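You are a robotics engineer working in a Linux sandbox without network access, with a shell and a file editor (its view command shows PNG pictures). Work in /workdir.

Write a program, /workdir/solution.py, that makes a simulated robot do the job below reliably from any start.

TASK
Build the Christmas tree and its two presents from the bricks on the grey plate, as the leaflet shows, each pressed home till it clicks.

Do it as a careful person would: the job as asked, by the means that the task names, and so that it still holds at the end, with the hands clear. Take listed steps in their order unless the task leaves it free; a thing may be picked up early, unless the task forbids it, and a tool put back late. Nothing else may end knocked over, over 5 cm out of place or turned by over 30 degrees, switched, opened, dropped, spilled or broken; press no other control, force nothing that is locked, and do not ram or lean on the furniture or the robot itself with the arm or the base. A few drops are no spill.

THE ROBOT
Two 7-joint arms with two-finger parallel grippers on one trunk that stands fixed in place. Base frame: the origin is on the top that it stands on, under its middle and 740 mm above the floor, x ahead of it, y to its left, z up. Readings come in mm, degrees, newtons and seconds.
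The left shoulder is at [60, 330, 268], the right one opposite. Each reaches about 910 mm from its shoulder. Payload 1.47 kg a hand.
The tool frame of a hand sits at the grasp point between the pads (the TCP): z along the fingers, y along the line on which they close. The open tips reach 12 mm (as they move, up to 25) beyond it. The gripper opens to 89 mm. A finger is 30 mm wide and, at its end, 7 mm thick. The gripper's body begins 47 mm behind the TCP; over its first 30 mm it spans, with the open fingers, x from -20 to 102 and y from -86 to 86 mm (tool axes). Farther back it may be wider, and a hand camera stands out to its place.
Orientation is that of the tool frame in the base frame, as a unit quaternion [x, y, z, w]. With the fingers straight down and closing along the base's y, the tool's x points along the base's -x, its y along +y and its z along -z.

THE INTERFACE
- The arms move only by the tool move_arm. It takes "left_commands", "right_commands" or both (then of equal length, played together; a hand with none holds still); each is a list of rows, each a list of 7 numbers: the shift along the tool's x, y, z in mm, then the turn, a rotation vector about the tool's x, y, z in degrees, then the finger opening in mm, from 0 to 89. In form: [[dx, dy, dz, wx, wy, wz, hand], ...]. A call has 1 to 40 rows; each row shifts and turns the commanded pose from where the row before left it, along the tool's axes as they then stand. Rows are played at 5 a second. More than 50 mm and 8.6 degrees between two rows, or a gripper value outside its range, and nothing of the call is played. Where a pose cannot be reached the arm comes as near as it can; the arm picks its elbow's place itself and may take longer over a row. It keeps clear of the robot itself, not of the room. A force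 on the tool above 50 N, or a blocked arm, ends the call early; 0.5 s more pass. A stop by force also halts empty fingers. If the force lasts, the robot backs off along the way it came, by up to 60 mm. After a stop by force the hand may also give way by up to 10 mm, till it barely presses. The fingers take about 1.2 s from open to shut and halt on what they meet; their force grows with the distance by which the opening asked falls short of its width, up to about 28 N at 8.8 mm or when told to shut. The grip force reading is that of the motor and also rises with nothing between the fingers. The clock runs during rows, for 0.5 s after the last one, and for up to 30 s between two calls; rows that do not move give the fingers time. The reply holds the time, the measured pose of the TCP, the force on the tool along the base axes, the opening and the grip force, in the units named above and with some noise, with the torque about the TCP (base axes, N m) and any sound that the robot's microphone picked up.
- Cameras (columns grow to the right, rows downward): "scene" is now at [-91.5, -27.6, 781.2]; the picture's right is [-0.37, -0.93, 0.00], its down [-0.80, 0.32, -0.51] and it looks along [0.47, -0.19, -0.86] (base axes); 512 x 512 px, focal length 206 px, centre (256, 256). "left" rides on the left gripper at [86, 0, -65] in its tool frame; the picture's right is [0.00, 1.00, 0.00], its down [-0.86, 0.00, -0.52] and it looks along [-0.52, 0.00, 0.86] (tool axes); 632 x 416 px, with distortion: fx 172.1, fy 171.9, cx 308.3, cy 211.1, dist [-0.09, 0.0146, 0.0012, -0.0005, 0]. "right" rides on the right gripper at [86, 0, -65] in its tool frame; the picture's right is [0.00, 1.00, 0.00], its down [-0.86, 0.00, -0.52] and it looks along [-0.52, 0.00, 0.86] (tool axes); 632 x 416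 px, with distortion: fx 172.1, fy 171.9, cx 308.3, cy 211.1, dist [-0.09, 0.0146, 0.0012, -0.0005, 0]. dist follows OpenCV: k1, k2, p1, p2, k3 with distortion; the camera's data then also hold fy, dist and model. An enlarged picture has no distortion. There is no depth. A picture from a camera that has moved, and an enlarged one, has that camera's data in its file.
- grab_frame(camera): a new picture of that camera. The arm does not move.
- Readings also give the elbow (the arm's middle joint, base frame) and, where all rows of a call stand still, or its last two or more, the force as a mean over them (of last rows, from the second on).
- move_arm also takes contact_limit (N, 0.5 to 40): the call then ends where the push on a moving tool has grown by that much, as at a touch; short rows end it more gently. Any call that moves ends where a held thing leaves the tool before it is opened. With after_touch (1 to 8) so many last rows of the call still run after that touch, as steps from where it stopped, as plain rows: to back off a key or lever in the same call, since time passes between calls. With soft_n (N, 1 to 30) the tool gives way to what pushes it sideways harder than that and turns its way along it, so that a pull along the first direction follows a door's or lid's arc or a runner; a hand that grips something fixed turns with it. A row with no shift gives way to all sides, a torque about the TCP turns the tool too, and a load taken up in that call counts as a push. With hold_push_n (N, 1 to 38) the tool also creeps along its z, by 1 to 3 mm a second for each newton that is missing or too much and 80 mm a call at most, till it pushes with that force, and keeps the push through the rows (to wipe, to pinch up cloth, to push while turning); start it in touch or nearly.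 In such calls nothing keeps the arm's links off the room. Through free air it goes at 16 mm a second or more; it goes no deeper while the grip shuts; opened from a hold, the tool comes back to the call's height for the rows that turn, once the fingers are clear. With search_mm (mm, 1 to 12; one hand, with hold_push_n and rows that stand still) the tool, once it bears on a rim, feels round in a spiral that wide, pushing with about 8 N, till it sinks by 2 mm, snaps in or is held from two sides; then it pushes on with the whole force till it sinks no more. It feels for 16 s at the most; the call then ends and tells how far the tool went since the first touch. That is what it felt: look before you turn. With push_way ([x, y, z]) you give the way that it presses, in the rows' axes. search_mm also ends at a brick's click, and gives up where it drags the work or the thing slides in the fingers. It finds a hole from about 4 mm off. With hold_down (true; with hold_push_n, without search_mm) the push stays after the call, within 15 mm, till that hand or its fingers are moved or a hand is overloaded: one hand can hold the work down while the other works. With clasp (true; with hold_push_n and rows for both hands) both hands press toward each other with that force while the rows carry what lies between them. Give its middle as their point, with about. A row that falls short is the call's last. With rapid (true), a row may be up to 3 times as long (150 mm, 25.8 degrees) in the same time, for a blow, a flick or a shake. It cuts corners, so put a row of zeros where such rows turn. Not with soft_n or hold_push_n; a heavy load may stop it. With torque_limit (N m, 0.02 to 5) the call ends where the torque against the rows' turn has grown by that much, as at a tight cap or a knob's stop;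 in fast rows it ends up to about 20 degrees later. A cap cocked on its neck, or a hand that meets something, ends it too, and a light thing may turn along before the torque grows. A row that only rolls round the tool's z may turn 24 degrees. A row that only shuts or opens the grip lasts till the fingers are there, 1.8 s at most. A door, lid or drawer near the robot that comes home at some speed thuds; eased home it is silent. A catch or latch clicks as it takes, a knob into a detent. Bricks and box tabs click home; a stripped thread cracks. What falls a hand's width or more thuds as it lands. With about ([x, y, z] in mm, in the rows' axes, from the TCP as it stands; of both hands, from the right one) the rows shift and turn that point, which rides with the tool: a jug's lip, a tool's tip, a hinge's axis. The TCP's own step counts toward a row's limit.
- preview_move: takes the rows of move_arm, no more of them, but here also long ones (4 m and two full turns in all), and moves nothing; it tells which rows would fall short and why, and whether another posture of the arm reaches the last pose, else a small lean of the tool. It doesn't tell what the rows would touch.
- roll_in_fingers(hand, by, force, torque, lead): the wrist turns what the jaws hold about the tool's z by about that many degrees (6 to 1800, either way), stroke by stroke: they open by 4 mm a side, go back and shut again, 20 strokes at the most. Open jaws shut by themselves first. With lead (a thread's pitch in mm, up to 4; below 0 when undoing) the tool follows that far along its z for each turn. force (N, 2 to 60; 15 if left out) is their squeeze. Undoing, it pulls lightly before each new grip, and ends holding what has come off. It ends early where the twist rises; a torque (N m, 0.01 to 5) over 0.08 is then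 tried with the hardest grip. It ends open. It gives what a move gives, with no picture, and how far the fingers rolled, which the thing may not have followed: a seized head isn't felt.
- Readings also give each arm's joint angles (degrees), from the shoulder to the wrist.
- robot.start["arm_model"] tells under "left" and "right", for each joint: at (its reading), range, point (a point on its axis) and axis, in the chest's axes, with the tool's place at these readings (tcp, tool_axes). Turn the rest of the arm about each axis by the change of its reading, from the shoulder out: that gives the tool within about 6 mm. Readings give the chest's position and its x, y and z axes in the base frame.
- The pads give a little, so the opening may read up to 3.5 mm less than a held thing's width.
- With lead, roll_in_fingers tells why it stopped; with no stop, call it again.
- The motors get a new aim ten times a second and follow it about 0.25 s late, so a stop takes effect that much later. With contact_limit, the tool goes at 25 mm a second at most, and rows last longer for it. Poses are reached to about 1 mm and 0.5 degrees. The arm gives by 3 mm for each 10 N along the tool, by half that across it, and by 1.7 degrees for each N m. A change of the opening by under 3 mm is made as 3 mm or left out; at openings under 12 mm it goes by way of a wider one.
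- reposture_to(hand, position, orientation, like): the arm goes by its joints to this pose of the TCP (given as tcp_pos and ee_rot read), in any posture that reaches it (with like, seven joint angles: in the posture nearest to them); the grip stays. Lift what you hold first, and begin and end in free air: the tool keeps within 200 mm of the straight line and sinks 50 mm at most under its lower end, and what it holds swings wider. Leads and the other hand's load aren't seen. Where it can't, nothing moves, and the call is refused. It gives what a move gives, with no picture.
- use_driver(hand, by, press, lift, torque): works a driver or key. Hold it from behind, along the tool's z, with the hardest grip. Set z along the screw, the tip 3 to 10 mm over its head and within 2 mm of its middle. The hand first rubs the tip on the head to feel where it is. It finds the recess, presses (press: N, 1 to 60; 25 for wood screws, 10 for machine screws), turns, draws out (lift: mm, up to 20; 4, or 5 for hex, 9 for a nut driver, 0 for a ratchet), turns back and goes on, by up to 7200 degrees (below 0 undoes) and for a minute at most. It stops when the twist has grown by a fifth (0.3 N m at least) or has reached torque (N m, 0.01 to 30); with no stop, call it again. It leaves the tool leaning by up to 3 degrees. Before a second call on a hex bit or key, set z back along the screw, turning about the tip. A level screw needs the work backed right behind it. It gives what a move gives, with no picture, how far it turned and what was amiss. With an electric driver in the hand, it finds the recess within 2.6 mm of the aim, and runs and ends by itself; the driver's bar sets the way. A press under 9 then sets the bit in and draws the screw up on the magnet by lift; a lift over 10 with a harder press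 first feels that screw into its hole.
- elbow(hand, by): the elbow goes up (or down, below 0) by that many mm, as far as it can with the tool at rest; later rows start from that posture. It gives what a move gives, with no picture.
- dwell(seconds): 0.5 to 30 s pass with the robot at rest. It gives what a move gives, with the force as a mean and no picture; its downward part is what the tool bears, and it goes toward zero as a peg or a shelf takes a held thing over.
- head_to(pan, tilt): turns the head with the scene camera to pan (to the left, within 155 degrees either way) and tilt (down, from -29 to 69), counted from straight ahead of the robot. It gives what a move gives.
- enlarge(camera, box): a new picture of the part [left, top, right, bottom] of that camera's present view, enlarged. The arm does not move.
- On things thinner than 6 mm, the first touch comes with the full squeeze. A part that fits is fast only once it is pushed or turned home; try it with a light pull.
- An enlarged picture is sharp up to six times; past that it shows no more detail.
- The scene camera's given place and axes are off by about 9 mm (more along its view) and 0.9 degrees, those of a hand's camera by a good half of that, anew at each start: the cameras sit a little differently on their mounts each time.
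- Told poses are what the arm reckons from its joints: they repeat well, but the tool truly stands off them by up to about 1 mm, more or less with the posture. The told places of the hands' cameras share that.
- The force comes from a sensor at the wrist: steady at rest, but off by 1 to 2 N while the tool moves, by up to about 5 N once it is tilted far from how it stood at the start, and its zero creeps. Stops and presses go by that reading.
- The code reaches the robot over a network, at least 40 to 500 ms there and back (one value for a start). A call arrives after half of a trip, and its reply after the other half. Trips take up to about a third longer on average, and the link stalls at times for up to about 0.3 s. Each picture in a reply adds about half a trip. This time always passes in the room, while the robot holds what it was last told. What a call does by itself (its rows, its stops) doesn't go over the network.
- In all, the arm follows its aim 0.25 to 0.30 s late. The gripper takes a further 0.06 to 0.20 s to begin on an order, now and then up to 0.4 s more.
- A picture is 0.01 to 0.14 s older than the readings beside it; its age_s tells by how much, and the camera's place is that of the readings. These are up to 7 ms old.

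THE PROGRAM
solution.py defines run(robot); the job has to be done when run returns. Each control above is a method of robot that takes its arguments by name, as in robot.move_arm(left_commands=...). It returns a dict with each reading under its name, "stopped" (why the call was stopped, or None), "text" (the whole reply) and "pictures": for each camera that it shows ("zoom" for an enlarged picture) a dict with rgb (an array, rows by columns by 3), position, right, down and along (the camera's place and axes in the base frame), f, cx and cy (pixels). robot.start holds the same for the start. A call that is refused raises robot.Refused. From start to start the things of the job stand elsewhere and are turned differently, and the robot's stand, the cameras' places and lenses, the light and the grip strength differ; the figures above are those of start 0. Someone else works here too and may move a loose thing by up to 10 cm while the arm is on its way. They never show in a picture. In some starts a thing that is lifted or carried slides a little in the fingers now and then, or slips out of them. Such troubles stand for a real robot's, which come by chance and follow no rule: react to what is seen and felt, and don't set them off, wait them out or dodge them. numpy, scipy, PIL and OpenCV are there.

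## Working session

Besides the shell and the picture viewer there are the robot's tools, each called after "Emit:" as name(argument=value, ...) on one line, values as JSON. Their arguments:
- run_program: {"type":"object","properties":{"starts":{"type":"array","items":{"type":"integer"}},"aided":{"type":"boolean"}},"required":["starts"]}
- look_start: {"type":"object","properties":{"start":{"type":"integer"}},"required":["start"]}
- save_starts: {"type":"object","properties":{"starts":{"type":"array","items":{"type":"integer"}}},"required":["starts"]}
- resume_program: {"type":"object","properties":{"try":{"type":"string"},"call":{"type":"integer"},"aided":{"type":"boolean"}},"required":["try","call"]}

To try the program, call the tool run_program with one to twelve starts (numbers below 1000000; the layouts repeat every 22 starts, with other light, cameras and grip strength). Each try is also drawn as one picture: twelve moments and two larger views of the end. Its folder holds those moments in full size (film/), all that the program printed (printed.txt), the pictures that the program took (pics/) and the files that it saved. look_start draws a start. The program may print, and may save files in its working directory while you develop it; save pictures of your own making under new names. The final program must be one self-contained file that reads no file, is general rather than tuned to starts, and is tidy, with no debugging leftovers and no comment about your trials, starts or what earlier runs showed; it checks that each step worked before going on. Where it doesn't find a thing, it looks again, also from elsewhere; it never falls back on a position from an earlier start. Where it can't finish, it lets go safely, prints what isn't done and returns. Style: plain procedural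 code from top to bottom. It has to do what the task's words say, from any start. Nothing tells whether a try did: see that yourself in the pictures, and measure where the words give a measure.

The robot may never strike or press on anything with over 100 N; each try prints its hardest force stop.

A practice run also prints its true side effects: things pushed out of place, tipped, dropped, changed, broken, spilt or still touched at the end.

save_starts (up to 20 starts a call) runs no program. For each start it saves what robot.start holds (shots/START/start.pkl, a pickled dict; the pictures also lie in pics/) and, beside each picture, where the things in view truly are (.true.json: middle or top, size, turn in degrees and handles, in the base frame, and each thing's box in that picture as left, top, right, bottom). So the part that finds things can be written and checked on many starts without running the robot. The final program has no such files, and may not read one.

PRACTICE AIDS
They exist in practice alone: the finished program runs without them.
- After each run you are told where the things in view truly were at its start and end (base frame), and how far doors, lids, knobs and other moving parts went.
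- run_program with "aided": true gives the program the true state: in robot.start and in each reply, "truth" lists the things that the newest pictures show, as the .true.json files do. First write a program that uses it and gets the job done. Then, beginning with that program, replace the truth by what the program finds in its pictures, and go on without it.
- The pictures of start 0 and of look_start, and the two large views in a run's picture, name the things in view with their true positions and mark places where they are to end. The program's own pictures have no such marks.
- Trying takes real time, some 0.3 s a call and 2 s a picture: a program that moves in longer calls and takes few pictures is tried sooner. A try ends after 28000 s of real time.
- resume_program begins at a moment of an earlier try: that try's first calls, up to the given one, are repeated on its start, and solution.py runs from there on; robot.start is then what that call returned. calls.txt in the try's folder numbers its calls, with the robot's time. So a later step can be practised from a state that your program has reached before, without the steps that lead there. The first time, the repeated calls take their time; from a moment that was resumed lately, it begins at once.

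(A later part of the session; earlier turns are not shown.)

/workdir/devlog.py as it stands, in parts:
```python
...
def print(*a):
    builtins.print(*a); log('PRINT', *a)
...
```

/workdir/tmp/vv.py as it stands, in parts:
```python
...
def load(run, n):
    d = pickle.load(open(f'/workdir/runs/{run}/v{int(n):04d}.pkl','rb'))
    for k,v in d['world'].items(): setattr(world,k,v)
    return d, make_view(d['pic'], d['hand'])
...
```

Emit:
run_program(starts=[158,159,160,161,163,164,165,166,167,169,184,236])

```text
start 158: the program ran to its end; ended at 579 s after 405 calls; force stops 0; side effects: none; picture: runs/040_start158/film.png
truly, at the start (base frame, mm): grey base plate middle [482.0, -206.0, 15.0], turned 0.0 degrees; red two-by-four brick middle [106.0, -229.0, 12.0], turned 171.0 degrees; green two-by-six brick middle [649.0, -271.0, 22.0], turned 1.0 degrees; orange two-by-two brick middle [329.0, -106.0, 22.0], turned -122.0 degrees; green two-by-two sloped brick middle [252.0, -242.0, 22.0], turned -13.0 degrees; green two-by-two sloped brick middle [256.0, -322.0, 22.0], turned -9.0 degrees; green two-by-four brick middle [645.0, -342.0, 22.0], turned 50.0 degrees; green two-by-two sloped brick middle [615.0, -198.0, 22.0], turned -3.0 degrees; green two-by-two sloped brick middle [613.0, -131.0, 22.0], turned -178.0 degrees; green two-by-two brick middle [196.0, -298.0, 22.0], turned -180.0 degrees; yellow round brick middle [127.0, -177.0, 12.0], turned -84.0 degrees; blue two-by-two brick middle [765.0, -365.0, 17.0], turned 35.0 degrees; red two-by-two brick middle [321.0, -277.0, 22.0], turned 86.0 degrees; brick tree leaflet middle [458.0, 112.0, 133.0], turned 14.0 degrees; brick board middle [480.0, -205.0, 5.0], turned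 0.0 degrees
truly, at the end (base frame, mm): grey base plate middle [483.0, -205.0, 15.0], turned 0.0 degrees; red two-by-four brick middle [483.0, -189.0, 28.0], turned 180.0 degrees; green two-by-six brick middle [483.0, -189.0, 47.0], turned 0.0 degrees; orange two-by-two brick middle [484.0, -189.0, 67.0], turned -90.0 degrees; green two-by-two sloped brick middle [468.0, -189.0, 105.0], turned 180.0 degrees; green two-by-two sloped brick middle [500.0, -189.0, 105.0], turned 0.0 degrees; green two-by-four brick middle [484.0, -189.0, 86.0], turned 0.0 degrees; green two-by-two sloped brick middle [516.0, -189.0, 67.0], turned 0.0 degrees; green two-by-two sloped brick middle [452.0, -189.0, 67.0], turned 180.0 degrees; green two-by-two brick middle [484.0, -189.0, 124.0], turned 180.0 degrees; yellow round brick middle [484.0, -189.0, 144.0], turned -90.0 degrees; blue two-by-two brick middle [435.0, -237.0, 28.0], turned 0.0 degrees; red two-by-two brick middle [531.0, -237.0, 28.0], turned 0.0 degrees
Trouble with the orange 2x2 brick: the fingers did not close on the brick.
Trouble with the blue 2x2 brick: the brick met something on its way down.

start 159: the program ran to its end; ended at 606 s after 409 calls; force stops 0; side effects: none; picture: runs/040_start159/film.png
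truly, at the start (base frame, mm): grey base plate middle [482.0, -206.0, 15.0], turned 0.0 degrees; red two-by-four brick middle [209.0, -309.0, 22.0], turned -96.0 degrees; green two-by-six brick middle [692.0, -364.0, 18.0], turned 169.0 degrees; orange two-by-two brick middle [306.0, -134.0, 22.0], turned 178.0 degrees; green two-by-two sloped brick middle [383.0, -276.0, 22.0], turned -157.0 degrees; green two-by-two sloped brick middle [243.0, -124.0, 22.0], turned -29.0 degrees; green two-by-four brick middle [699.0, -202.0, 22.0], turned -2.0 degrees; green two-by-two sloped brick middle [615.0, -198.0, 22.0], turned -3.0 degrees; green two-by-two sloped brick middle [613.0, -131.0, 22.0], turned -178.0 degrees; green two-by-two brick middle [130.0, -64.0, 12.0], turned -87.0 degrees; yellow round brick middle [112.0, -167.0, 12.0], turned 88.0 degrees; blue two-by-two brick middle [670.0, -296.0, 22.0], turned -71.0 degrees; red two-by-two brick middle [280.0, -252.0, 22.0], turned 63.0 degrees; brick tree leaflet middle [472.0, 98.0, 133.0], turned -11.0 degrees; brick board middle [480.0, -205.0, 5.0], turned 0.0 degrees
truly, at the end (base frame, mm): grey base plate middle [485.0, -204.0, 15.0], turned -1.0 degrees; red two-by-four brick middle [485.0, -188.0, 28.0], turned -1.0 degrees; green two-by-six brick middle [485.0, -188.0, 47.0], turned 179.0 degrees; orange two-by-two brick middle [485.0, -189.0, 67.0], turned 179.0 degrees; green two-by-two sloped brick middle [517.0, -189.0, 67.0], turned -1.0 degrees; green two-by-two sloped brick middle [469.0, -188.0, 105.0], turned 179.0 degrees; green two-by-four brick middle [485.0, -189.0, 86.0], turned -1.0 degrees; green two-by-two sloped brick middle [453.0, -188.0, 67.0], turned 179.0 degrees;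 green two-by-two sloped brick middle [501.0, -189.0, 105.0], turned -1.0 degrees; green two-by-two brick middle [485.0, -189.0, 124.0], turned 179.0 degrees; yellow round brick middle [485.0, -189.0, 143.0], turned 89.0 degrees; blue two-by-two brick middle [437.0, -236.0, 28.0], turned -91.0 degrees; red two-by-two brick middle [533.0, -237.0, 28.0], turned -1.0 degrees
Trouble with the orange 2x2 brick: the fingers did not close on the brick.
Trouble with the red 2x2 brick: the arm did not arrive: stopped (right hand): the held thing left the tool; the commanded pose is now the measured one.

start 160: the program ran to its end; ended at 517 s after 383 calls; force stops 0; side effects: none; picture: runs/040_start160/film.png
truly, at the start (base frame, mm): grey base plate middle [518.0, 206.0, 15.0], turned 180.0 degrees; red two-by-four brick middle [902.0, 242.0, 12.0], turned -165.0 degrees; green two-by-six brick middle [351.0, 271.0, 22.0], turned -179.0 degrees; orange two-by-two brick middle [669.0, 94.0, 22.0], turned 69.0 degrees; green two-by-two sloped brick middle [732.0, 194.0, 22.0], turned -116.0 degrees; green two-by-two sloped brick middle [735.0, 133.0, 22.0], turned 2.0 degrees; green two-by-four brick middle [312.0, 340.0, 22.0], turned -121.0 degrees; green two-by-two sloped brick middle [385.0, 198.0, 22.0], turned 177.0 degrees; green two-by-two sloped brick middle [387.0, 131.0, 22.0], turned 2.0 degrees; green two-by-two brick middle [825.0, 208.0, 22.0], turned 53.0 degrees; yellow round brick middle [768.0, 332.0, 22.0], turned 22.0 degrees; blue two-by-two brick middle [218.0, 243.0, 22.0], turned 42.0 degrees; red two-by-two brick middle [639.0, 210.0, 22.0], turned 6.0 degrees; brick tree leaflet middle [634.0, -103.0, 133.0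], turned -180.0 degrees; brick board middle [520.0, 205.0, 5.0], turned 180.0 degrees
truly, at the end (base frame, mm): grey base plate middle [522.0, 206.0, 15.0], turned 179.0 degrees; red two-by-four brick middle [522.0, 190.0, 28.0], turned 179.0 degrees; green two-by-six brick middle [522.0, 190.0, 47.0], turned 179.0 degrees; orange two-by-two brick middle [522.0, 190.0, 67.0], turned 89.0 degrees; green two-by-two sloped brick middle [506.0, 190.0, 105.0], turned 179.0 degrees; green two-by-two sloped brick middle [538.0, 190.0, 105.0], turned -1.0 degrees; green two-by-four brick middle [522.0, 190.0, 86.0], turned 179.0 degrees; green two-by-two sloped brick middle [490.0, 190.0, 67.0], turned 179.0 degrees; green two-by-two sloped brick middle [554.0, 189.0, 67.0], turned -1.0 degrees; green two-by-two brick middle [522.0, 190.0, 124.0], turned 89.0 degrees; yellow round brick middle [522.0, 190.0, 144.0], turned -1.0 degrees; blue two-by-two brick middle [570.0, 237.0, 28.0], turned 89.0 degrees; red two-by-two brick middle [474.0, 238.0, 28.0], turned 89.0 degrees

start 161: the program ran to its end; ended at 498 s after 383 calls; force stops 0; side effects: none; picture: runs/040_start161/film.png
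truly, at the start (base frame, mm): grey base plate middle [482.0, -206.0, 15.0], turned 0.0 degrees; red two-by-four brick middle [217.0, -332.0, 22.0], turned -178.0 degrees; green two-by-six brick middle [649.0, -271.0, 22.0], turned 1.0 degrees; orange two-by-two brick middle [333.0, -134.0, 22.0], turned 176.0 degrees; green two-by-two sloped brick middle [369.0, -223.0, 22.0], turned 152.0 degrees; green two-by-two sloped brick middle [265.0, -133.0, 22.0], turned -178.0 degrees; green two-by-four brick middle [750.0, -346.0, 22.0], turned 164.0 degrees; green two-by-two sloped brick middle [615.0, -198.0, 22.0], turned -3.0 degrees; green two-by-two sloped brick middle [613.0, -131.0, 22.0], turned -178.0 degrees; green two-by-two brick middle [171.0, -207.0, 22.0], turned 87.0 degrees; yellow round brick middle [121.0, -161.0, 12.0], turned 178.0 degrees; blue two-by-two brick middle [669.0, -339.0, 22.0], turned -64.0 degrees; red two-by-two brick middle [306.0, -267.0, 22.0], turned 93.0 degrees; brick tree leaflet middle [379.0, 119.0, 133.0], turned -8.0 degrees; brick board middle [480.0, -205.0, 5.0], turned 0.0 degrees
truly, at the end (base frame, mm): grey base plate middle [485.0, -207.0, 15.0], turned -2.0 degrees; red two-by-four brick middle [485.0, -191.0, 28.0], turned 178.0 degrees; green two-by-six brick middle [485.0, -191.0, 47.0], turned -2.0 degrees; orange two-by-two brick middle [485.0, -191.0, 67.0], turned 178.0 degrees; green two-by-two sloped brick middle [517.0, -192.0, 66.0], turned -2.0 degrees; green two-by-two sloped brick middle [470.0, -190.0, 105.0], turned 178.0 degrees; green two-by-four brick middle [486.0, -191.0, 86.0], turned 178.0 degrees; green two-by-two sloped brick middle [454.0, -190.0, 67.0], turned 178.0 degrees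; green two-by-two sloped brick middle [502.0, -191.0, 105.0], turned -2.0 degrees; green two-by-two brick middle [486.0, -191.0, 124.0], turned 88.0 degrees; yellow round brick middle [486.0, -191.0, 143.0], turned 178.0 degrees; blue two-by-two brick middle [436.0, -237.0, 28.0], turned -92.0 degrees; red two-by-two brick middle [532.0, -240.0, 28.0], turned -2.0 degrees

start 163: the program ran to its end; ended at 509 s after 356 calls; force stops 0; side effects: none; picture: runs/040_start163/film.png
truly, at the start (base frame, mm): grey base plate middle [418.0, -310.0, 15.0], turned -60.0 degrees; red two-by-four brick middle [170.0, -174.0, 22.0], turned 73.0 degrees; green two-by-six brick middle [639.0, -356.0, 20.0], turned -164.0 degrees; orange two-by-two brick middle [333.0, -135.0, 22.0], turned 176.0 degrees; green two-by-two sloped brick middle [347.0, -181.0, 22.0], turned 86.0 degrees; green two-by-two sloped brick middle [265.0, -133.0, 22.0], turned -178.0 degrees; green two-by-four brick middle [778.0, -178.0, 22.0], turned 49.0 degrees; green two-by-two sloped brick middle [615.0, -198.0, 22.0], turned -3.0 degrees; green two-by-two sloped brick middle [613.0, -131.0, 22.0], turned -178.0 degrees; green two-by-two brick middle [104.0, -195.0, 12.0], turned 50.0 degrees; yellow round brick middle [186.0, -285.0, 22.0], turned -170.0 degrees; blue two-by-two brick middle [784.0, -322.0, 22.0], turned -93.0 degrees; red two-by-two brick middle [287.0, -264.0, 22.0], turned 41.0 degrees; brick tree leaflet middle [381.0, 100.0, 133.0], turned 7.0 degrees; brick board middle [480.0, -205.0, 5.0], turned 0.0 degrees
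truly, at the end (base frame, mm): grey base plate middle [418.0, -312.0, 15.0], turned -60.0 degrees; green two-by-six brick middle [404.0, -320.0, 47.0], turned -60.0 degrees; orange two-by-two brick middle [404.0, -320.0, 67.0], turned 120.0 degrees; green two-by-two sloped brick middle [388.0, -292.0, 67.0], turned 120.0 degrees; green two-by-two sloped brick middle [396.0, -306.0, 105.0], turned 120.0 degrees; green two-by-four brick middle [404.0, -320.0, 86.0], turned 120.0 degrees; green two-by-two sloped brick middle [420.0, -347.0, 67.0], turned -60.0 degrees; green two-by-two sloped brick middle [412.0, -333.0, 105.0], turned -60.0 degrees; green two-by-two brick middle [404.0, -319.0, 124.0], turned 30.0 degrees; yellow round brick middle [404.0, -319.0, 143.0], turned 120.0 degrees; blue two-by-two brick middle [469.0, -337.0, 28.0], turned 120.0 degrees; red two-by-two brick middle [421.0, -254.0, 28.0], turned 120.0 degrees

start 164: the program ran to its end; ended at 570 s after 363 calls; force stops 0; side effects: none; picture: runs/040_start164/film.png
truly, at the start (base frame, mm): grey base plate middle [482.0, -206.0, 15.0], turned 0.0 degrees; red two-by-four brick middle [193.0, -275.0, 22.0], turned 86.0 degrees; green two-by-six brick middle [652.0, -301.0, 22.0], turned -175.0 degrees; orange two-by-two brick middle [330.0, -34.0, 12.0], turned 45.0 degrees; green two-by-two sloped brick middle [363.0, -202.0, 22.0], turned -126.0 degrees; green two-by-two sloped brick middle [268.0, -145.0, 22.0], turned 97.0 degrees; green two-by-four brick middle [699.0, -202.0, 22.0], turned -2.0 degrees; green two-by-two sloped brick middle [615.0, -198.0, 22.0], turned -3.0 degrees; green two-by-two sloped brick middle [613.0, -131.0, 22.0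], turned -178.0 degrees; green two-by-two brick middle [140.0, -130.0, 19.0], turned 123.0 degrees; yellow round brick middle [116.0, -188.0, 12.0], turned -117.0 degrees; blue two-by-two brick middle [780.0, -177.0, 22.0], turned -72.0 degrees; red two-by-two brick middle [356.0, -268.0, 22.0], turned 54.0 degrees; brick tree leaflet middle [504.0, 112.0, 133.0], turned 2.0 degrees; brick board middle [480.0, -205.0, 5.0], turned 0.0 degrees
truly, at the end (base frame, mm): grey base plate middle [484.0, -205.0, 15.0], turned 0.0 degrees; red two-by-four brick middle [484.0, -189.0, 28.0], turned 0.0 degrees; green two-by-six brick middle [484.0, -189.0, 47.0], turned 180.0 degrees; orange two-by-two brick middle [484.0, -189.0, 67.0], turned 0.0 degrees; green two-by-two sloped brick middle [516.0, -189.0, 67.0], turned 0.0 degrees; green two-by-two sloped brick middle [468.0, -189.0, 105.0], turned 180.0 degrees; green two-by-four brick middle [484.0, -189.0, 86.0], turned 0.0 degrees; green two-by-two sloped brick middle [452.0, -189.0, 67.0], turned 180.0 degrees; green two-by-two sloped brick middle [500.0, -189.0, 105.0], turned 0.0 degrees; green two-by-two brick middle [484.0, -189.0, 124.0], turned 0.0 degrees; yellow round brick middle [484.0, -189.0, 143.0], turned -90.0 degrees; blue two-by-two brick middle [436.0, -237.0, 28.0], turned 0.0 degrees; red two-by-two brick middle [532.0, -237.0, 28.0], turned -90.0 degrees

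start 165: the program ran to its end; ended at 587 s after 375 calls; force stops 0; side effects: none; picture: runs/040_start165/film.png
truly, at the start (base frame, mm): grey base plate middle [482.0, -206.0, 15.0], turned 0.0 degrees; red two-by-four brick middle [189.0, -146.0, 22.0], turned -138.0 degrees; green two-by-six brick middle [649.0, -271.0, 22.0], turned 1.0 degrees; orange two-by-two brick middle [288.0, -167.0, 22.0], turned 137.0 degrees; green two-by-two sloped brick middle [366.0, -274.0, 22.0], turned 166.0 degrees; green two-by-two sloped brick middle [332.0, -65.0, 22.0], turned 17.0 degrees; green two-by-four brick middle [776.0, -206.0, 22.0], turned -111.0 degrees; green two-by-two sloped brick middle [615.0, -198.0, 22.0], turned -3.0 degrees; green two-by-two sloped brick middle [613.0, -131.0, 22.0], turned -178.0 degrees; green two-by-two brick middle [158.0, -270.0, 22.0], turned -38.0 degrees; yellow round brick middle [112.0, -172.0, 12.0], turned 136.0 degrees; blue two-by-two brick middle [734.0, -319.0, 22.0], turned 128.0 degrees; red two-by-two brick middle [269.0, -292.0, 22.0], turned -17.0 degrees; brick tree leaflet middle [514.0, 122.0, 133.0], turned 2.0 degrees; brick board middle [480.0, -205.0, 5.0], turned 0.0 degrees
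truly, at the end (base frame, mm): grey base plate middle [484.0, -205.0, 15.0], turned -1.0 degrees; red two-by-four brick middle [485.0, -189.0, 28.0], turned 179.0 degrees; green two-by-six brick middle [485.0, -189.0, 47.0], turned -1.0 degrees; orange two-by-two brick middle [485.0, -189.0, 67.0], turned 89.0 degrees; green two-by-two sloped brick middle [453.0, -189.0, 66.0], turned 179.0 degrees; green two-by-two sloped brick middle [469.0, -189.0, 105.0], turned 179.0 degrees; green two-by-four brick middle [485.0, -189.0, 86.0], turned 179.0 degrees; green two-by-two sloped brick middle [517.0, -190.0, 67.0], turned -1.0 degrees; green two-by-two sloped brick middle [501.0, -189.0, 105.0], turned -1.0 degrees; green two-by-two brick middle [484.0, -189.0, 124.0], turned -1.0 degrees; yellow round brick middle [484.0, -189.0, 143.0], turned 89.0 degrees; blue two-by-two brick middle [436.0, -237.0, 28.0], turned 90.0 degrees; red two-by-two brick middle [532.0, -238.0, 28.0], turned -91.0 degrees

start 166: the program ran to its end; ended at 489 s after 337 calls; force stops 0; side effects: none; picture: runs/040_start166/film.png
truly, at the start (base frame, mm): grey base plate middle [435.0, -219.0, 15.0], turned 174.0 degrees; red two-by-four brick middle [505.0, -429.0, 22.0], turned 18.0 degrees; green two-by-six brick middle [625.0, 127.0, 22.0], turned -92.0 degrees; orange two-by-two brick middle [628.0, -303.0, 22.0], turned 0.0 degrees; green two-by-two sloped brick middle [559.0, -133.0, 22.0], turned 68.0 degrees; green two-by-two sloped brick middle [433.0, -335.0, 22.0], turned -88.0 degrees; green two-by-four brick middle [503.0, 174.0, 22.0], turned 161.0 degrees; green two-by-two sloped brick middle [498.0, 15.0, 22.0], turned 87.0 degrees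; green two-by-two sloped brick middle [431.0, 13.0, 22.0], turned -88.0 degrees; green two-by-two brick middle [582.0, -425.0, 22.0], turned 51.0 degrees; yellow round brick middle [588.0, -487.0, 12.0], turned 176.0 degrees; blue two-by-two brick middle [596.0, 47.0, 22.0], turned 9.0 degrees; red two-by-two brick middle [561.0, -240.0, 22.0], turned 72.0 degrees; brick tree leaflet middle [196.0, -23.0, 133.0], turned 92.0 degrees; brick board middle [505.0, -120.0, 5.0], turned 90.0 degrees
truly, at the end (base frame, mm): grey base plate middle [439.0, -220.0, 15.0], turned 173.0 degrees; red two-by-four brick middle [437.0, -236.0, 28.0], turned -7.0 degrees; green two-by-six brick middle [437.0, -236.0, 47.0], turned 173.0 degrees; orange two-by-two brick middle [437.0, -236.0, 67.0], turned -7.0 degrees; green two-by-two sloped brick middle [469.0, -239.0, 66.0], turned -7.0 degrees; green two-by-two sloped brick middle [405.0, -232.0, 67.0], turned 173.0 degrees; green two-by-four brick middle [437.0, -236.0, 86.0], turned 173.0 degrees; green two-by-two sloped brick middle [453.0, -237.0, 105.0], turned -7.0 degrees; green two-by-two sloped brick middle [421.0, -234.0, 105.0], turned 173.0 degrees; green two-by-two brick middle [437.0, -235.0, 124.0], turned 83.0 degrees; yellow round brick middle [437.0, -235.0, 143.0], turned 173.0 degrees; blue two-by-two brick middle [490.0, -194.0, 28.0], turned -7.0 degrees; red two-by-two brick middle [395.0, -182.0, 28.0], turned 173.0 degrees

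start 167: the program ran to its end; ended at 712 s after 405 calls; force stops 0; side effects: none; picture: runs/040_start167/film.png
truly, at the start (base frame, mm): grey base plate middle [587.0, 123.0, 15.0], turned -95.0 degrees; red two-by-four brick middle [780.0, 321.0, 22.0], turned 40.0 degrees; green two-by-six brick middle [337.0, 253.0, 22.0], turned -175.0 degrees; orange two-by-two brick middle [682.0, 147.0, 22.0], turned -87.0 degrees; green two-by-two sloped brick middle [677.0, 237.0, 22.0], turned -179.0 degrees; green two-by-two sloped brick middle [731.0, 145.0, 22.0], turned 7.0 degrees; green two-by-four brick middle [312.0, 343.0, 18.0], turned 164.0 degrees; green two-by-two sloped brick middle [376.0, 183.0, 22.0], turned -178.0 degrees; green two-by-two sloped brick middle [384.0, 117.0, 22.0], turned 6.0 degrees; green two-by-two brick middle [903.0, 206.0, 12.0], turned 21.0 degrees; yellow round brick middle [895.0, 288.0, 12.0], turned 29.0 degrees; blue two-by-two brick middle [235.0, 306.0, 22.0], turned 24.0 degrees; red two-by-two brick middle [620.0, 239.0, 22.0], turned -18.0 degrees; brick tree leaflet middle [487.0, -105.0, 133.0], turned 180.0 degrees; brick board middle [511.0, 201.0, 5.0], turned -176.0 degrees
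truly, at the end (base frame, mm): grey base plate middle [586.0, 122.0, 15.0], turned -96.0 degrees; red two-by-four brick middle [602.0, 120.0, 28.0], turned 84.0 degrees; green two-by-six brick middle [602.0, 120.0, 47.0], turned -96.0 degrees; orange two-by-two brick middle [602.0, 120.0, 67.0], turned -96.0 degrees; green two-by-two sloped brick middle [598.0, 88.0, 67.0], turned -96.0 degrees; green two-by-two sloped brick middle [605.0, 152.0, 67.0], turned 84.0 degrees; green two-by-four brick middle [601.0, 120.0, 86.0], turned 84.0 degrees; green two-by-two sloped brick middle [603.0, 136.0, 105.0], turned 84.0 degrees; green two-by-two sloped brick middle [600.0, 104.0, 105.0], turned -96.0 degrees; green two-by-two brick middle [601.0, 120.0, 124.0], turned 84.0 degrees; yellow round brick middle [601.0, 120.0, 143.0], turned -6.0 degrees; blue two-by-two brick middle [559.0, 173.0, 28.0], turned 84.0 degrees; red two-by-two brick middle [549.0, 77.0, 28.0], turned 174.0 degrees
Trouble with the green 2x4 brick: the fingers did not close on the brick.

start 169: the program ran to its end; ended at 582 s after 384 calls; force stops 0; side effects: none; picture: runs/040_start169/film.png
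truly, at the start (base frame, mm): grey base plate middle [518.0, 206.0, 15.0], turned 180.0 degrees; red two-by-four brick middle [864.0, 151.0, 17.0], turned 93.0 degrees; green two-by-six brick middle [351.0, 271.0, 22.0], turned -179.0 degrees; orange two-by-two brick middle [667.0, 135.0, 22.0], turned -4.0 degrees; green two-by-two sloped brick middle [662.0, 281.0, 22.0], turned -68.0 degrees; green two-by-two sloped brick middle [723.0, 169.0, 22.0], turned 174.0 degrees; green two-by-four brick middle [300.0, 202.0, 22.0], turned 178.0 degrees; green two-by-two sloped brick middle [385.0, 198.0, 22.0], turned 177.0 degrees; green two-by-two sloped brick middle [387.0, 131.0, 22.0], turned 2.0 degrees; green two-by-two brick middle [897.0, 253.0, 12.0], turned 40.0 degrees; yellow round brick middle [768.0, 245.0, 22.0], turned -23.0 degrees; blue two-by-two brick middle [319.0, 358.0, 19.0], turned 13.0 degrees; red two-by-two brick middle [620.0, 214.0, 22.0], turned 150.0 degrees; brick tree leaflet middle [558.0, -104.0, 133.0], turned -171.0 degrees; brick board middle [520.0, 205.0, 5.0], turned -180.0 degrees
truly, at the end (base frame, mm): grey base plate middle [520.0, 207.0, 15.0], turned -179.0 degrees; red two-by-four brick middle [520.0, 191.0, 28.0], turned 1.0 degrees; green two-by-six brick middle [520.0, 191.0, 47.0], turned -179.0 degrees; orange two-by-two brick middle [520.0, 191.0, 67.0], turned 0.0 degrees; green two-by-two sloped brick middle [504.0, 191.0, 105.0], turned -179.0 degrees; green two-by-two sloped brick middle [536.0, 191.0, 105.0], turned 1.0 degrees; green two-by-four brick middle [520.0, 191.0, 86.0], turned -179.0 degrees; green two-by-two sloped brick middle [488.0, 191.0, 67.0], turned -179.0 degrees; green two-by-two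 sloped brick middle [552.0, 192.0, 67.0], turned 1.0 degrees; green two-by-two brick middle [520.0, 191.0, 124.0], turned 91.0 degrees; yellow round brick middle [521.0, 191.0, 143.0], turned 1.0 degrees; blue two-by-two brick middle [568.0, 240.0, 28.0], turned -179.0 degrees; red two-by-two brick middle [472.0, 239.0, 28.0], turned -89.0 degrees
Trouble with the green 2x4 brick: the fingers did not close on the brick.

start 184: the program ran to its end; ended at 726 s after 462 calls; force stops 0; side effects: none; picture: runs/040_start184/film.png
truly, at the start (base frame, mm): grey base plate middle [516.0, 204.0, 15.0], turned 180.0 degrees; red two-by-four brick middle [903.0, 224.0, 12.0], turned -140.0 degrees; green two-by-six brick middle [334.0, 322.0, 22.0], turned 4.0 degrees; orange two-by-two brick middle [667.0, 47.0, 18.0], turned -129.0 degrees; green two-by-two sloped brick middle [622.0, 287.0, 22.0], turned 43.0 degrees; green two-by-two sloped brick middle [733.0, 131.0, 22.0], turned 2.0 degrees; green two-by-four brick middle [239.0, 365.0, 16.0], turned -5.0 degrees; green two-by-two sloped brick middle [383.0, 196.0, 22.0], turned 177.0 degrees; green two-by-two sloped brick middle [386.0, 129.0, 22.0], turned 2.0 degrees; green two-by-two brick middle [771.0, 291.0, 22.0], turned -102.0 degrees; yellow round brick middle [798.0, 167.0, 22.0], turned -58.0 degrees; blue two-by-two brick middle [235.0, 300.0, 22.0], turned -38.0 degrees; red two-by-two brick middle [710.0, 271.0, 22.0], turned 32.0 degrees; brick tree leaflet middle [483.0, -103.0, 133.0], turned -179.0 degrees; brick board middle [518.0, 203.0, 5.0], turned 180.0 degrees
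truly, at the end (base frame, mm): grey base plate middle [520.0, 204.0, 15.0], turned 179.0 degrees; red two-by-four brick middle [520.0, 188.0, 28.0], turned 179.0 degrees; green two-by-six brick middle [520.0, 188.0, 47.0], turned -1.0 degrees; orange two-by-two brick middle [520.0, 188.0, 67.0], turned -91.0 degrees; green two-by-two sloped brick middle [488.0, 188.0, 67.0], turned 179.0 degrees; green two-by-two sloped brick middle [536.0, 188.0, 105.0], turned -1.0 degrees; green two-by-four brick middle [520.0, 188.0, 86.0], turned -1.0 degrees; green two-by-two sloped brick middle [504.0, 188.0, 105.0], turned 179.0 degrees; green two-by-two sloped brick middle [552.0, 187.0, 66.0], turned -1.0 degrees; green two-by-two brick middle [520.0, 188.0, 124.0], turned -91.0 degrees; yellow round brick middle [520.0, 188.0, 143.0], turned -91.0 degrees; blue two-by-two brick middle [569.0, 235.0, 28.0], turned -1.0 degrees; red two-by-two brick middle [473.0, 236.0, 28.0], turned 89.0 degrees
Trouble with the red 2x4 brick: lifting the brick failed: stopped in row 4 (left hand): the held thing left the tool; the commanded pose is now the measured one.
Trouble with the green slope brick: the fingers did not close on the brick.
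Trouble with the yellow round brick: the arm did not arrive: stopped (left hand): the held thing left the tool; the commanded pose is now the measured one.

start 236: the program ran to its end; ended at 629 s after 373 calls; force stops 0; side effects: none; picture: runs/040_start236/film.png
truly, at the start (base frame, mm): grey base plate middle [506.0, 82.0, 15.0], turned 90.0 degrees; red two-by-four brick middle [514.0, -237.0, 22.0], turned -91.0 degrees; green two-by-six brick middle [634.0, 261.0, 22.0], turned 103.0 degrees; orange two-by-two brick middle [461.0, -105.0, 22.0], turned -30.0 degrees; green two-by-two sloped brick middle [548.0, -22.0, 22.0], turned -16.0 degrees; green two-by-two sloped brick middle [625.0, -147.0, 22.0], turned 55.0 degrees; green two-by-four brick middle [660.0, 364.0, 19.0], turned -142.0 degrees; green two-by-two sloped brick middle [498.0, 215.0, 22.0], turned 87.0 degrees; green two-by-two sloped brick middle [431.0, 213.0, 22.0], turned -88.0 degrees; green two-by-two brick middle [619.0, -282.0, 12.0], turned -146.0 degrees; yellow round brick middle [453.0, -225.0, 22.0], turned 27.0 degrees; blue two-by-two brick middle [460.0, 371.0, 22.0], turned -109.0 degrees; red two-by-two brick middle [527.0, -124.0, 22.0], turned -103.0 degrees; brick board middle [505.0, 80.0, 5.0], turned 90.0 degrees; brick tree leaflet middle [194.0, -17.0, 133.0], turned 99.0 degrees
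truly, at the end (base frame, mm): grey base plate middle [507.0, 84.0, 15.0], turned 89.0 degrees; red two-by-four brick middle [491.0, 84.0, 28.0], turned -91.0 degrees; green two-by-six brick middle [491.0, 84.0, 47.0], turned 89.0 degrees; orange two-by-two brick middle [491.0, 84.0, 67.0], turned -1.0 degrees; green two-by-two sloped brick middle [492.0, 116.0, 67.0], turned 89.0 degrees; green two-by-two sloped brick middle [491.0, 68.0, 105.0], turned -91.0 degrees; green two-by-four brick middle [491.0, 84.0, 86.0], turned -91.0 degrees; green two-by-two sloped brick middle [491.0, 52.0, 67.0], turned -91.0 degrees; green two-by-two sloped brick middle [492.0, 100.0, 105.0], turned 89.0 degrees; green two-by-two brick middle [492.0, 84.0, 124.0], turned 179.0 degrees; yellow round brick middle [492.0, 84.0, 143.0], turned 89.0 degrees; blue two-by-two brick middle [538.0, 35.0, 28.0], turned 179.0 degrees; red two-by-two brick middle [540.0, 131.0, 28.0], turned -91.0 degrees
```

```bash
cd /workdir && md5sum solution.py && python3 - <<'E'
import cv2,glob,json,numpy as np
def pics(s): return sorted(glob.glob(f'runs/040_start{s}/pics/*_zoom.png'),key=lambda f:int(f.split('/')[-1].split('_')[0]))
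def tile(p,t):
    im=cv2.resize(cv2.imread(p),(474,312)); cv2.putText(im,t,(5,20),0,0.6,(0,255,255),2); return im
S=[158,159,160,161,163,164,165,166,167,169,184,236]
ims=[tile(pics(s)[-1],str(s)) for s in S]
cv2.imwrite('tmp/ends.png',np.vstack([np.hstack(ims[i:i+3]) for i in range(0,12,3)]))
P=pics(158); J=[json.load(open(p[:-4]+'.json')) for p in P]
z=np.array([j['position'][2] for j in J])
i=[i for i in range(1,len(z)-3) if z[i]>360 and np.allclose(J[i]['position'],J[i+3]['position'],atol=2) and not np.allclose(J[i]['position'],J[i-1]['position'],atol=2)][-1]
sel=list(range(i-7,i+1))
for k in sel: print(P[k].split('/')[-1],np.round(J[k]['position']))
ims=[tile(P[k],'158 '+P[k].split('/')[-1][:3]) for k in sel]+[tile(pics(163)[-6],'163 late')]
cv2.imwrite('tmp/a.png',np.vstack([np.hstack(ims[i:i+3]) for i in range(0,9,3)]))
E
```

```text
ca5914d7917fbb73e7773a2b9b69cb0f  solution.py
405_zoom.png [ 529. -328.  113.]
408_zoom.png [ 529. -328.  148.]
412_zoom.png [ 817. -472.  138.]
417_zoom.png [ 819. -458.  124.]
419_zoom.png [ 434. -326.  265.]
420_zoom.png [ 434. -326.  265.]
422_zoom.png [ 435. -327.  266.]
428_zoom.png [ 480. -341.  363.]
```

View /workdir/tmp/ends.png

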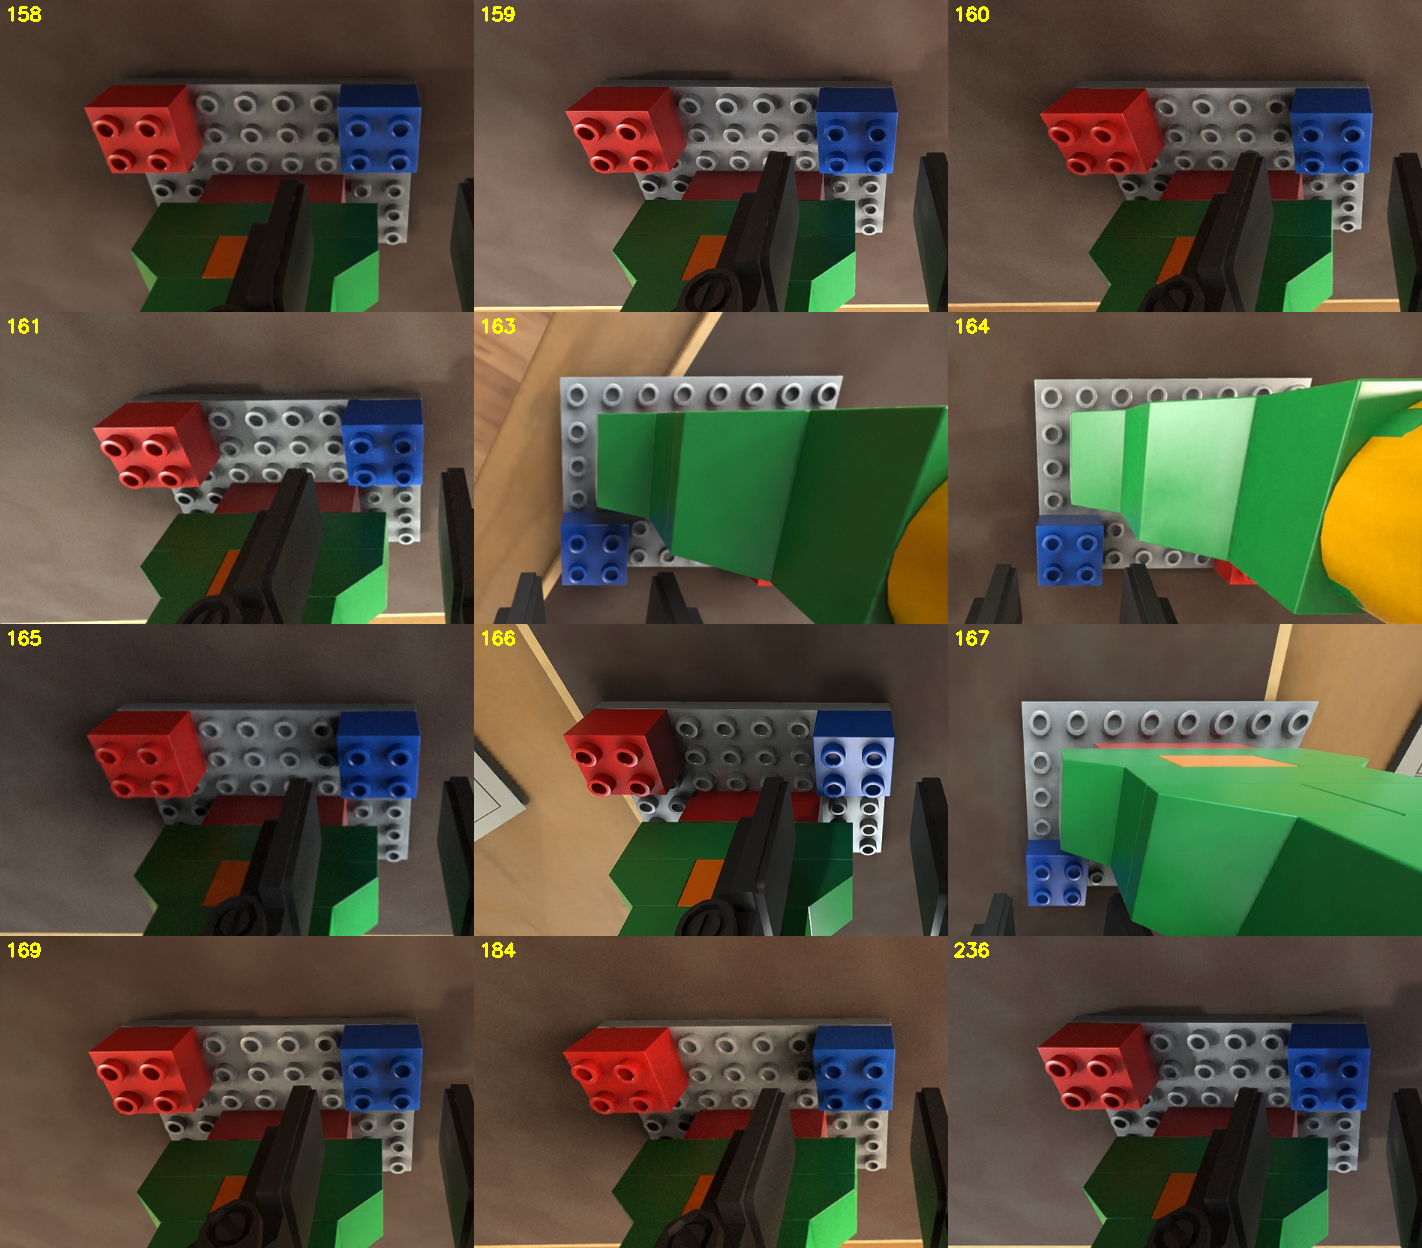

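View /workdir/tmp/a.png

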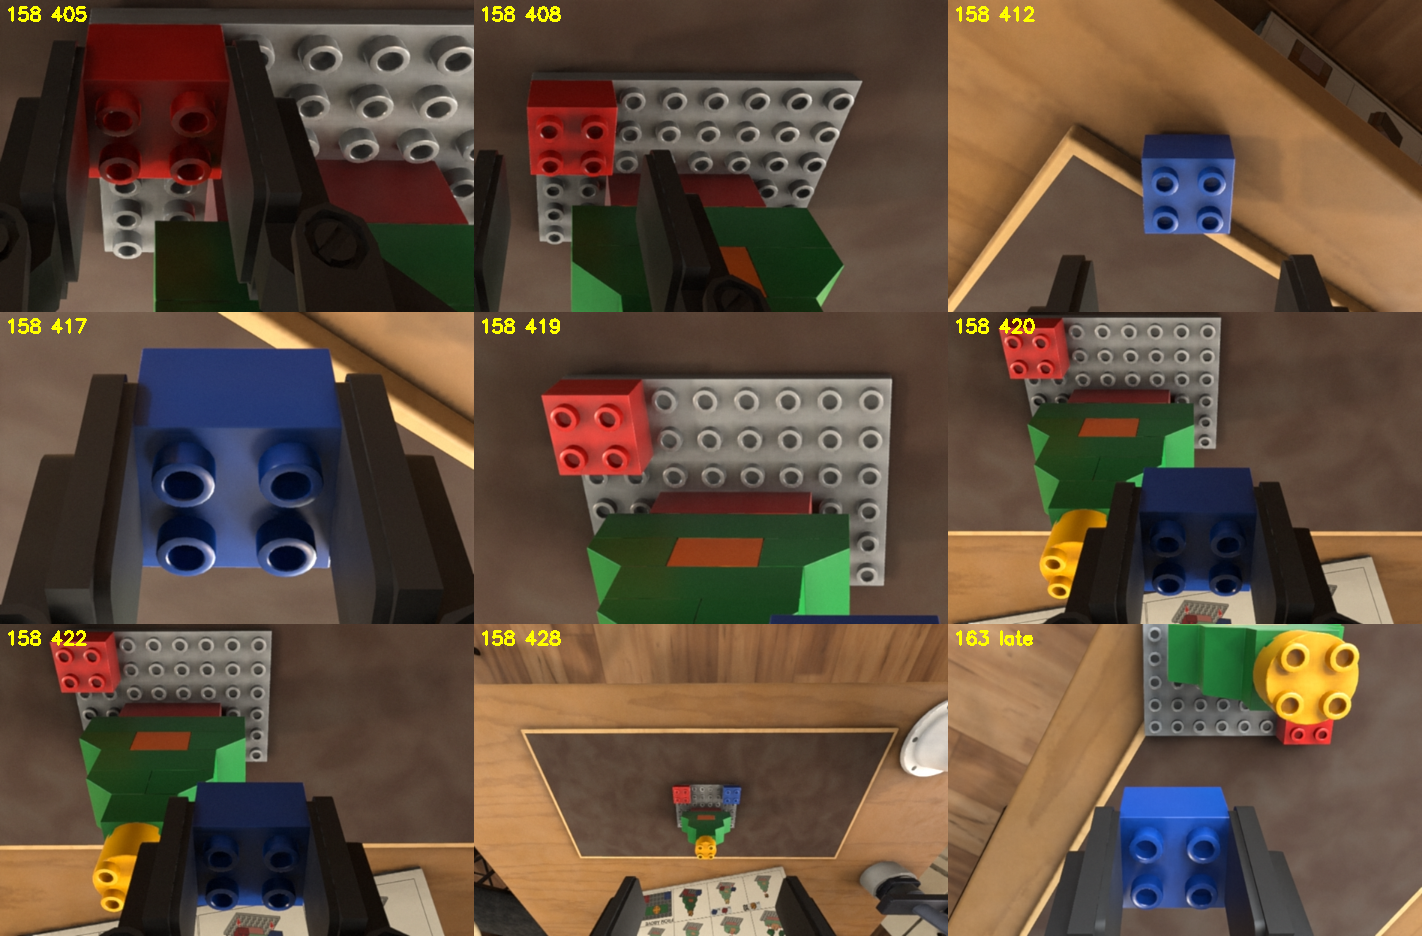

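```bash
cd /workdir && python3 - <<'E'
import cv2,glob,json,numpy as np
P=sorted(glob.glob('runs/040_start163/pics/*_zoom.png'),key=lambda f:int(f.split('/')[-1].split('_')[0]))
J=[json.load(open(p[:-4]+'.json')) for p in P]
near=[k for k,j in enumerate(J) if np.hypot(j['position'][0]-404,j['position'][1]+320)<130 and j['position'][2]<290 and k>22]
sel=[near[int(i)] for i in np.linspace(0,len(near)-1,12)]
ims=[]
for k in sel:
    im=cv2.resize(cv2.imread(P[k]),(395,260)); cv2.putText(im,P[k].split('/')[-1][:3],(5,20),0,0.6,(0,255,255),2); ims.append(im)
cv2.imwrite('tmp/a.png',np.vstack([np.hstack(ims[i:i+4]) for i in range(0,12,4)]))
E
tail -22 runs/040_start158/calls.txt | awk '{printf "%s ",$4}'; echo; cat runs/040_*/printed.txt | cut -d: -f2 | sort | uniq -c; cmp solution.py runs/040_start163/solution.py && echo same file
```

```text
move_arm move_arm move_arm reposture_to enlarge enlarge enlarge enlarge enlarge enlarge reposture_to move_arm move_arm move_arm move_arm move_arm reposture_to move_arm move_arm enlarge reposture_to reposture_to 
      1  lifting the brick failed
      2  the arm did not arrive
      1  the brick met something on its way down.
      5  the fingers did not close on the brick.
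same file
```

View /workdir/tmp/a.png

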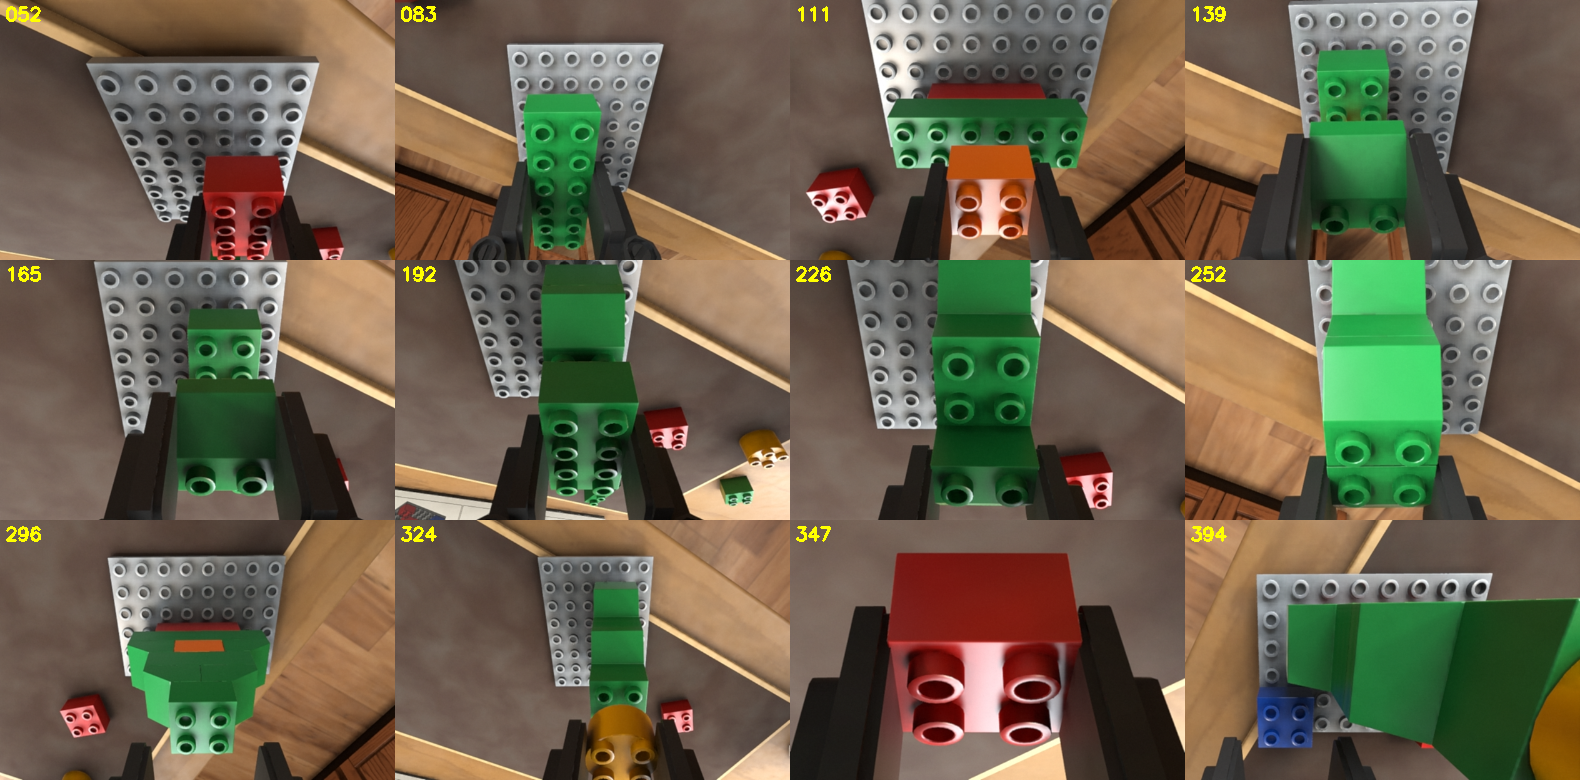

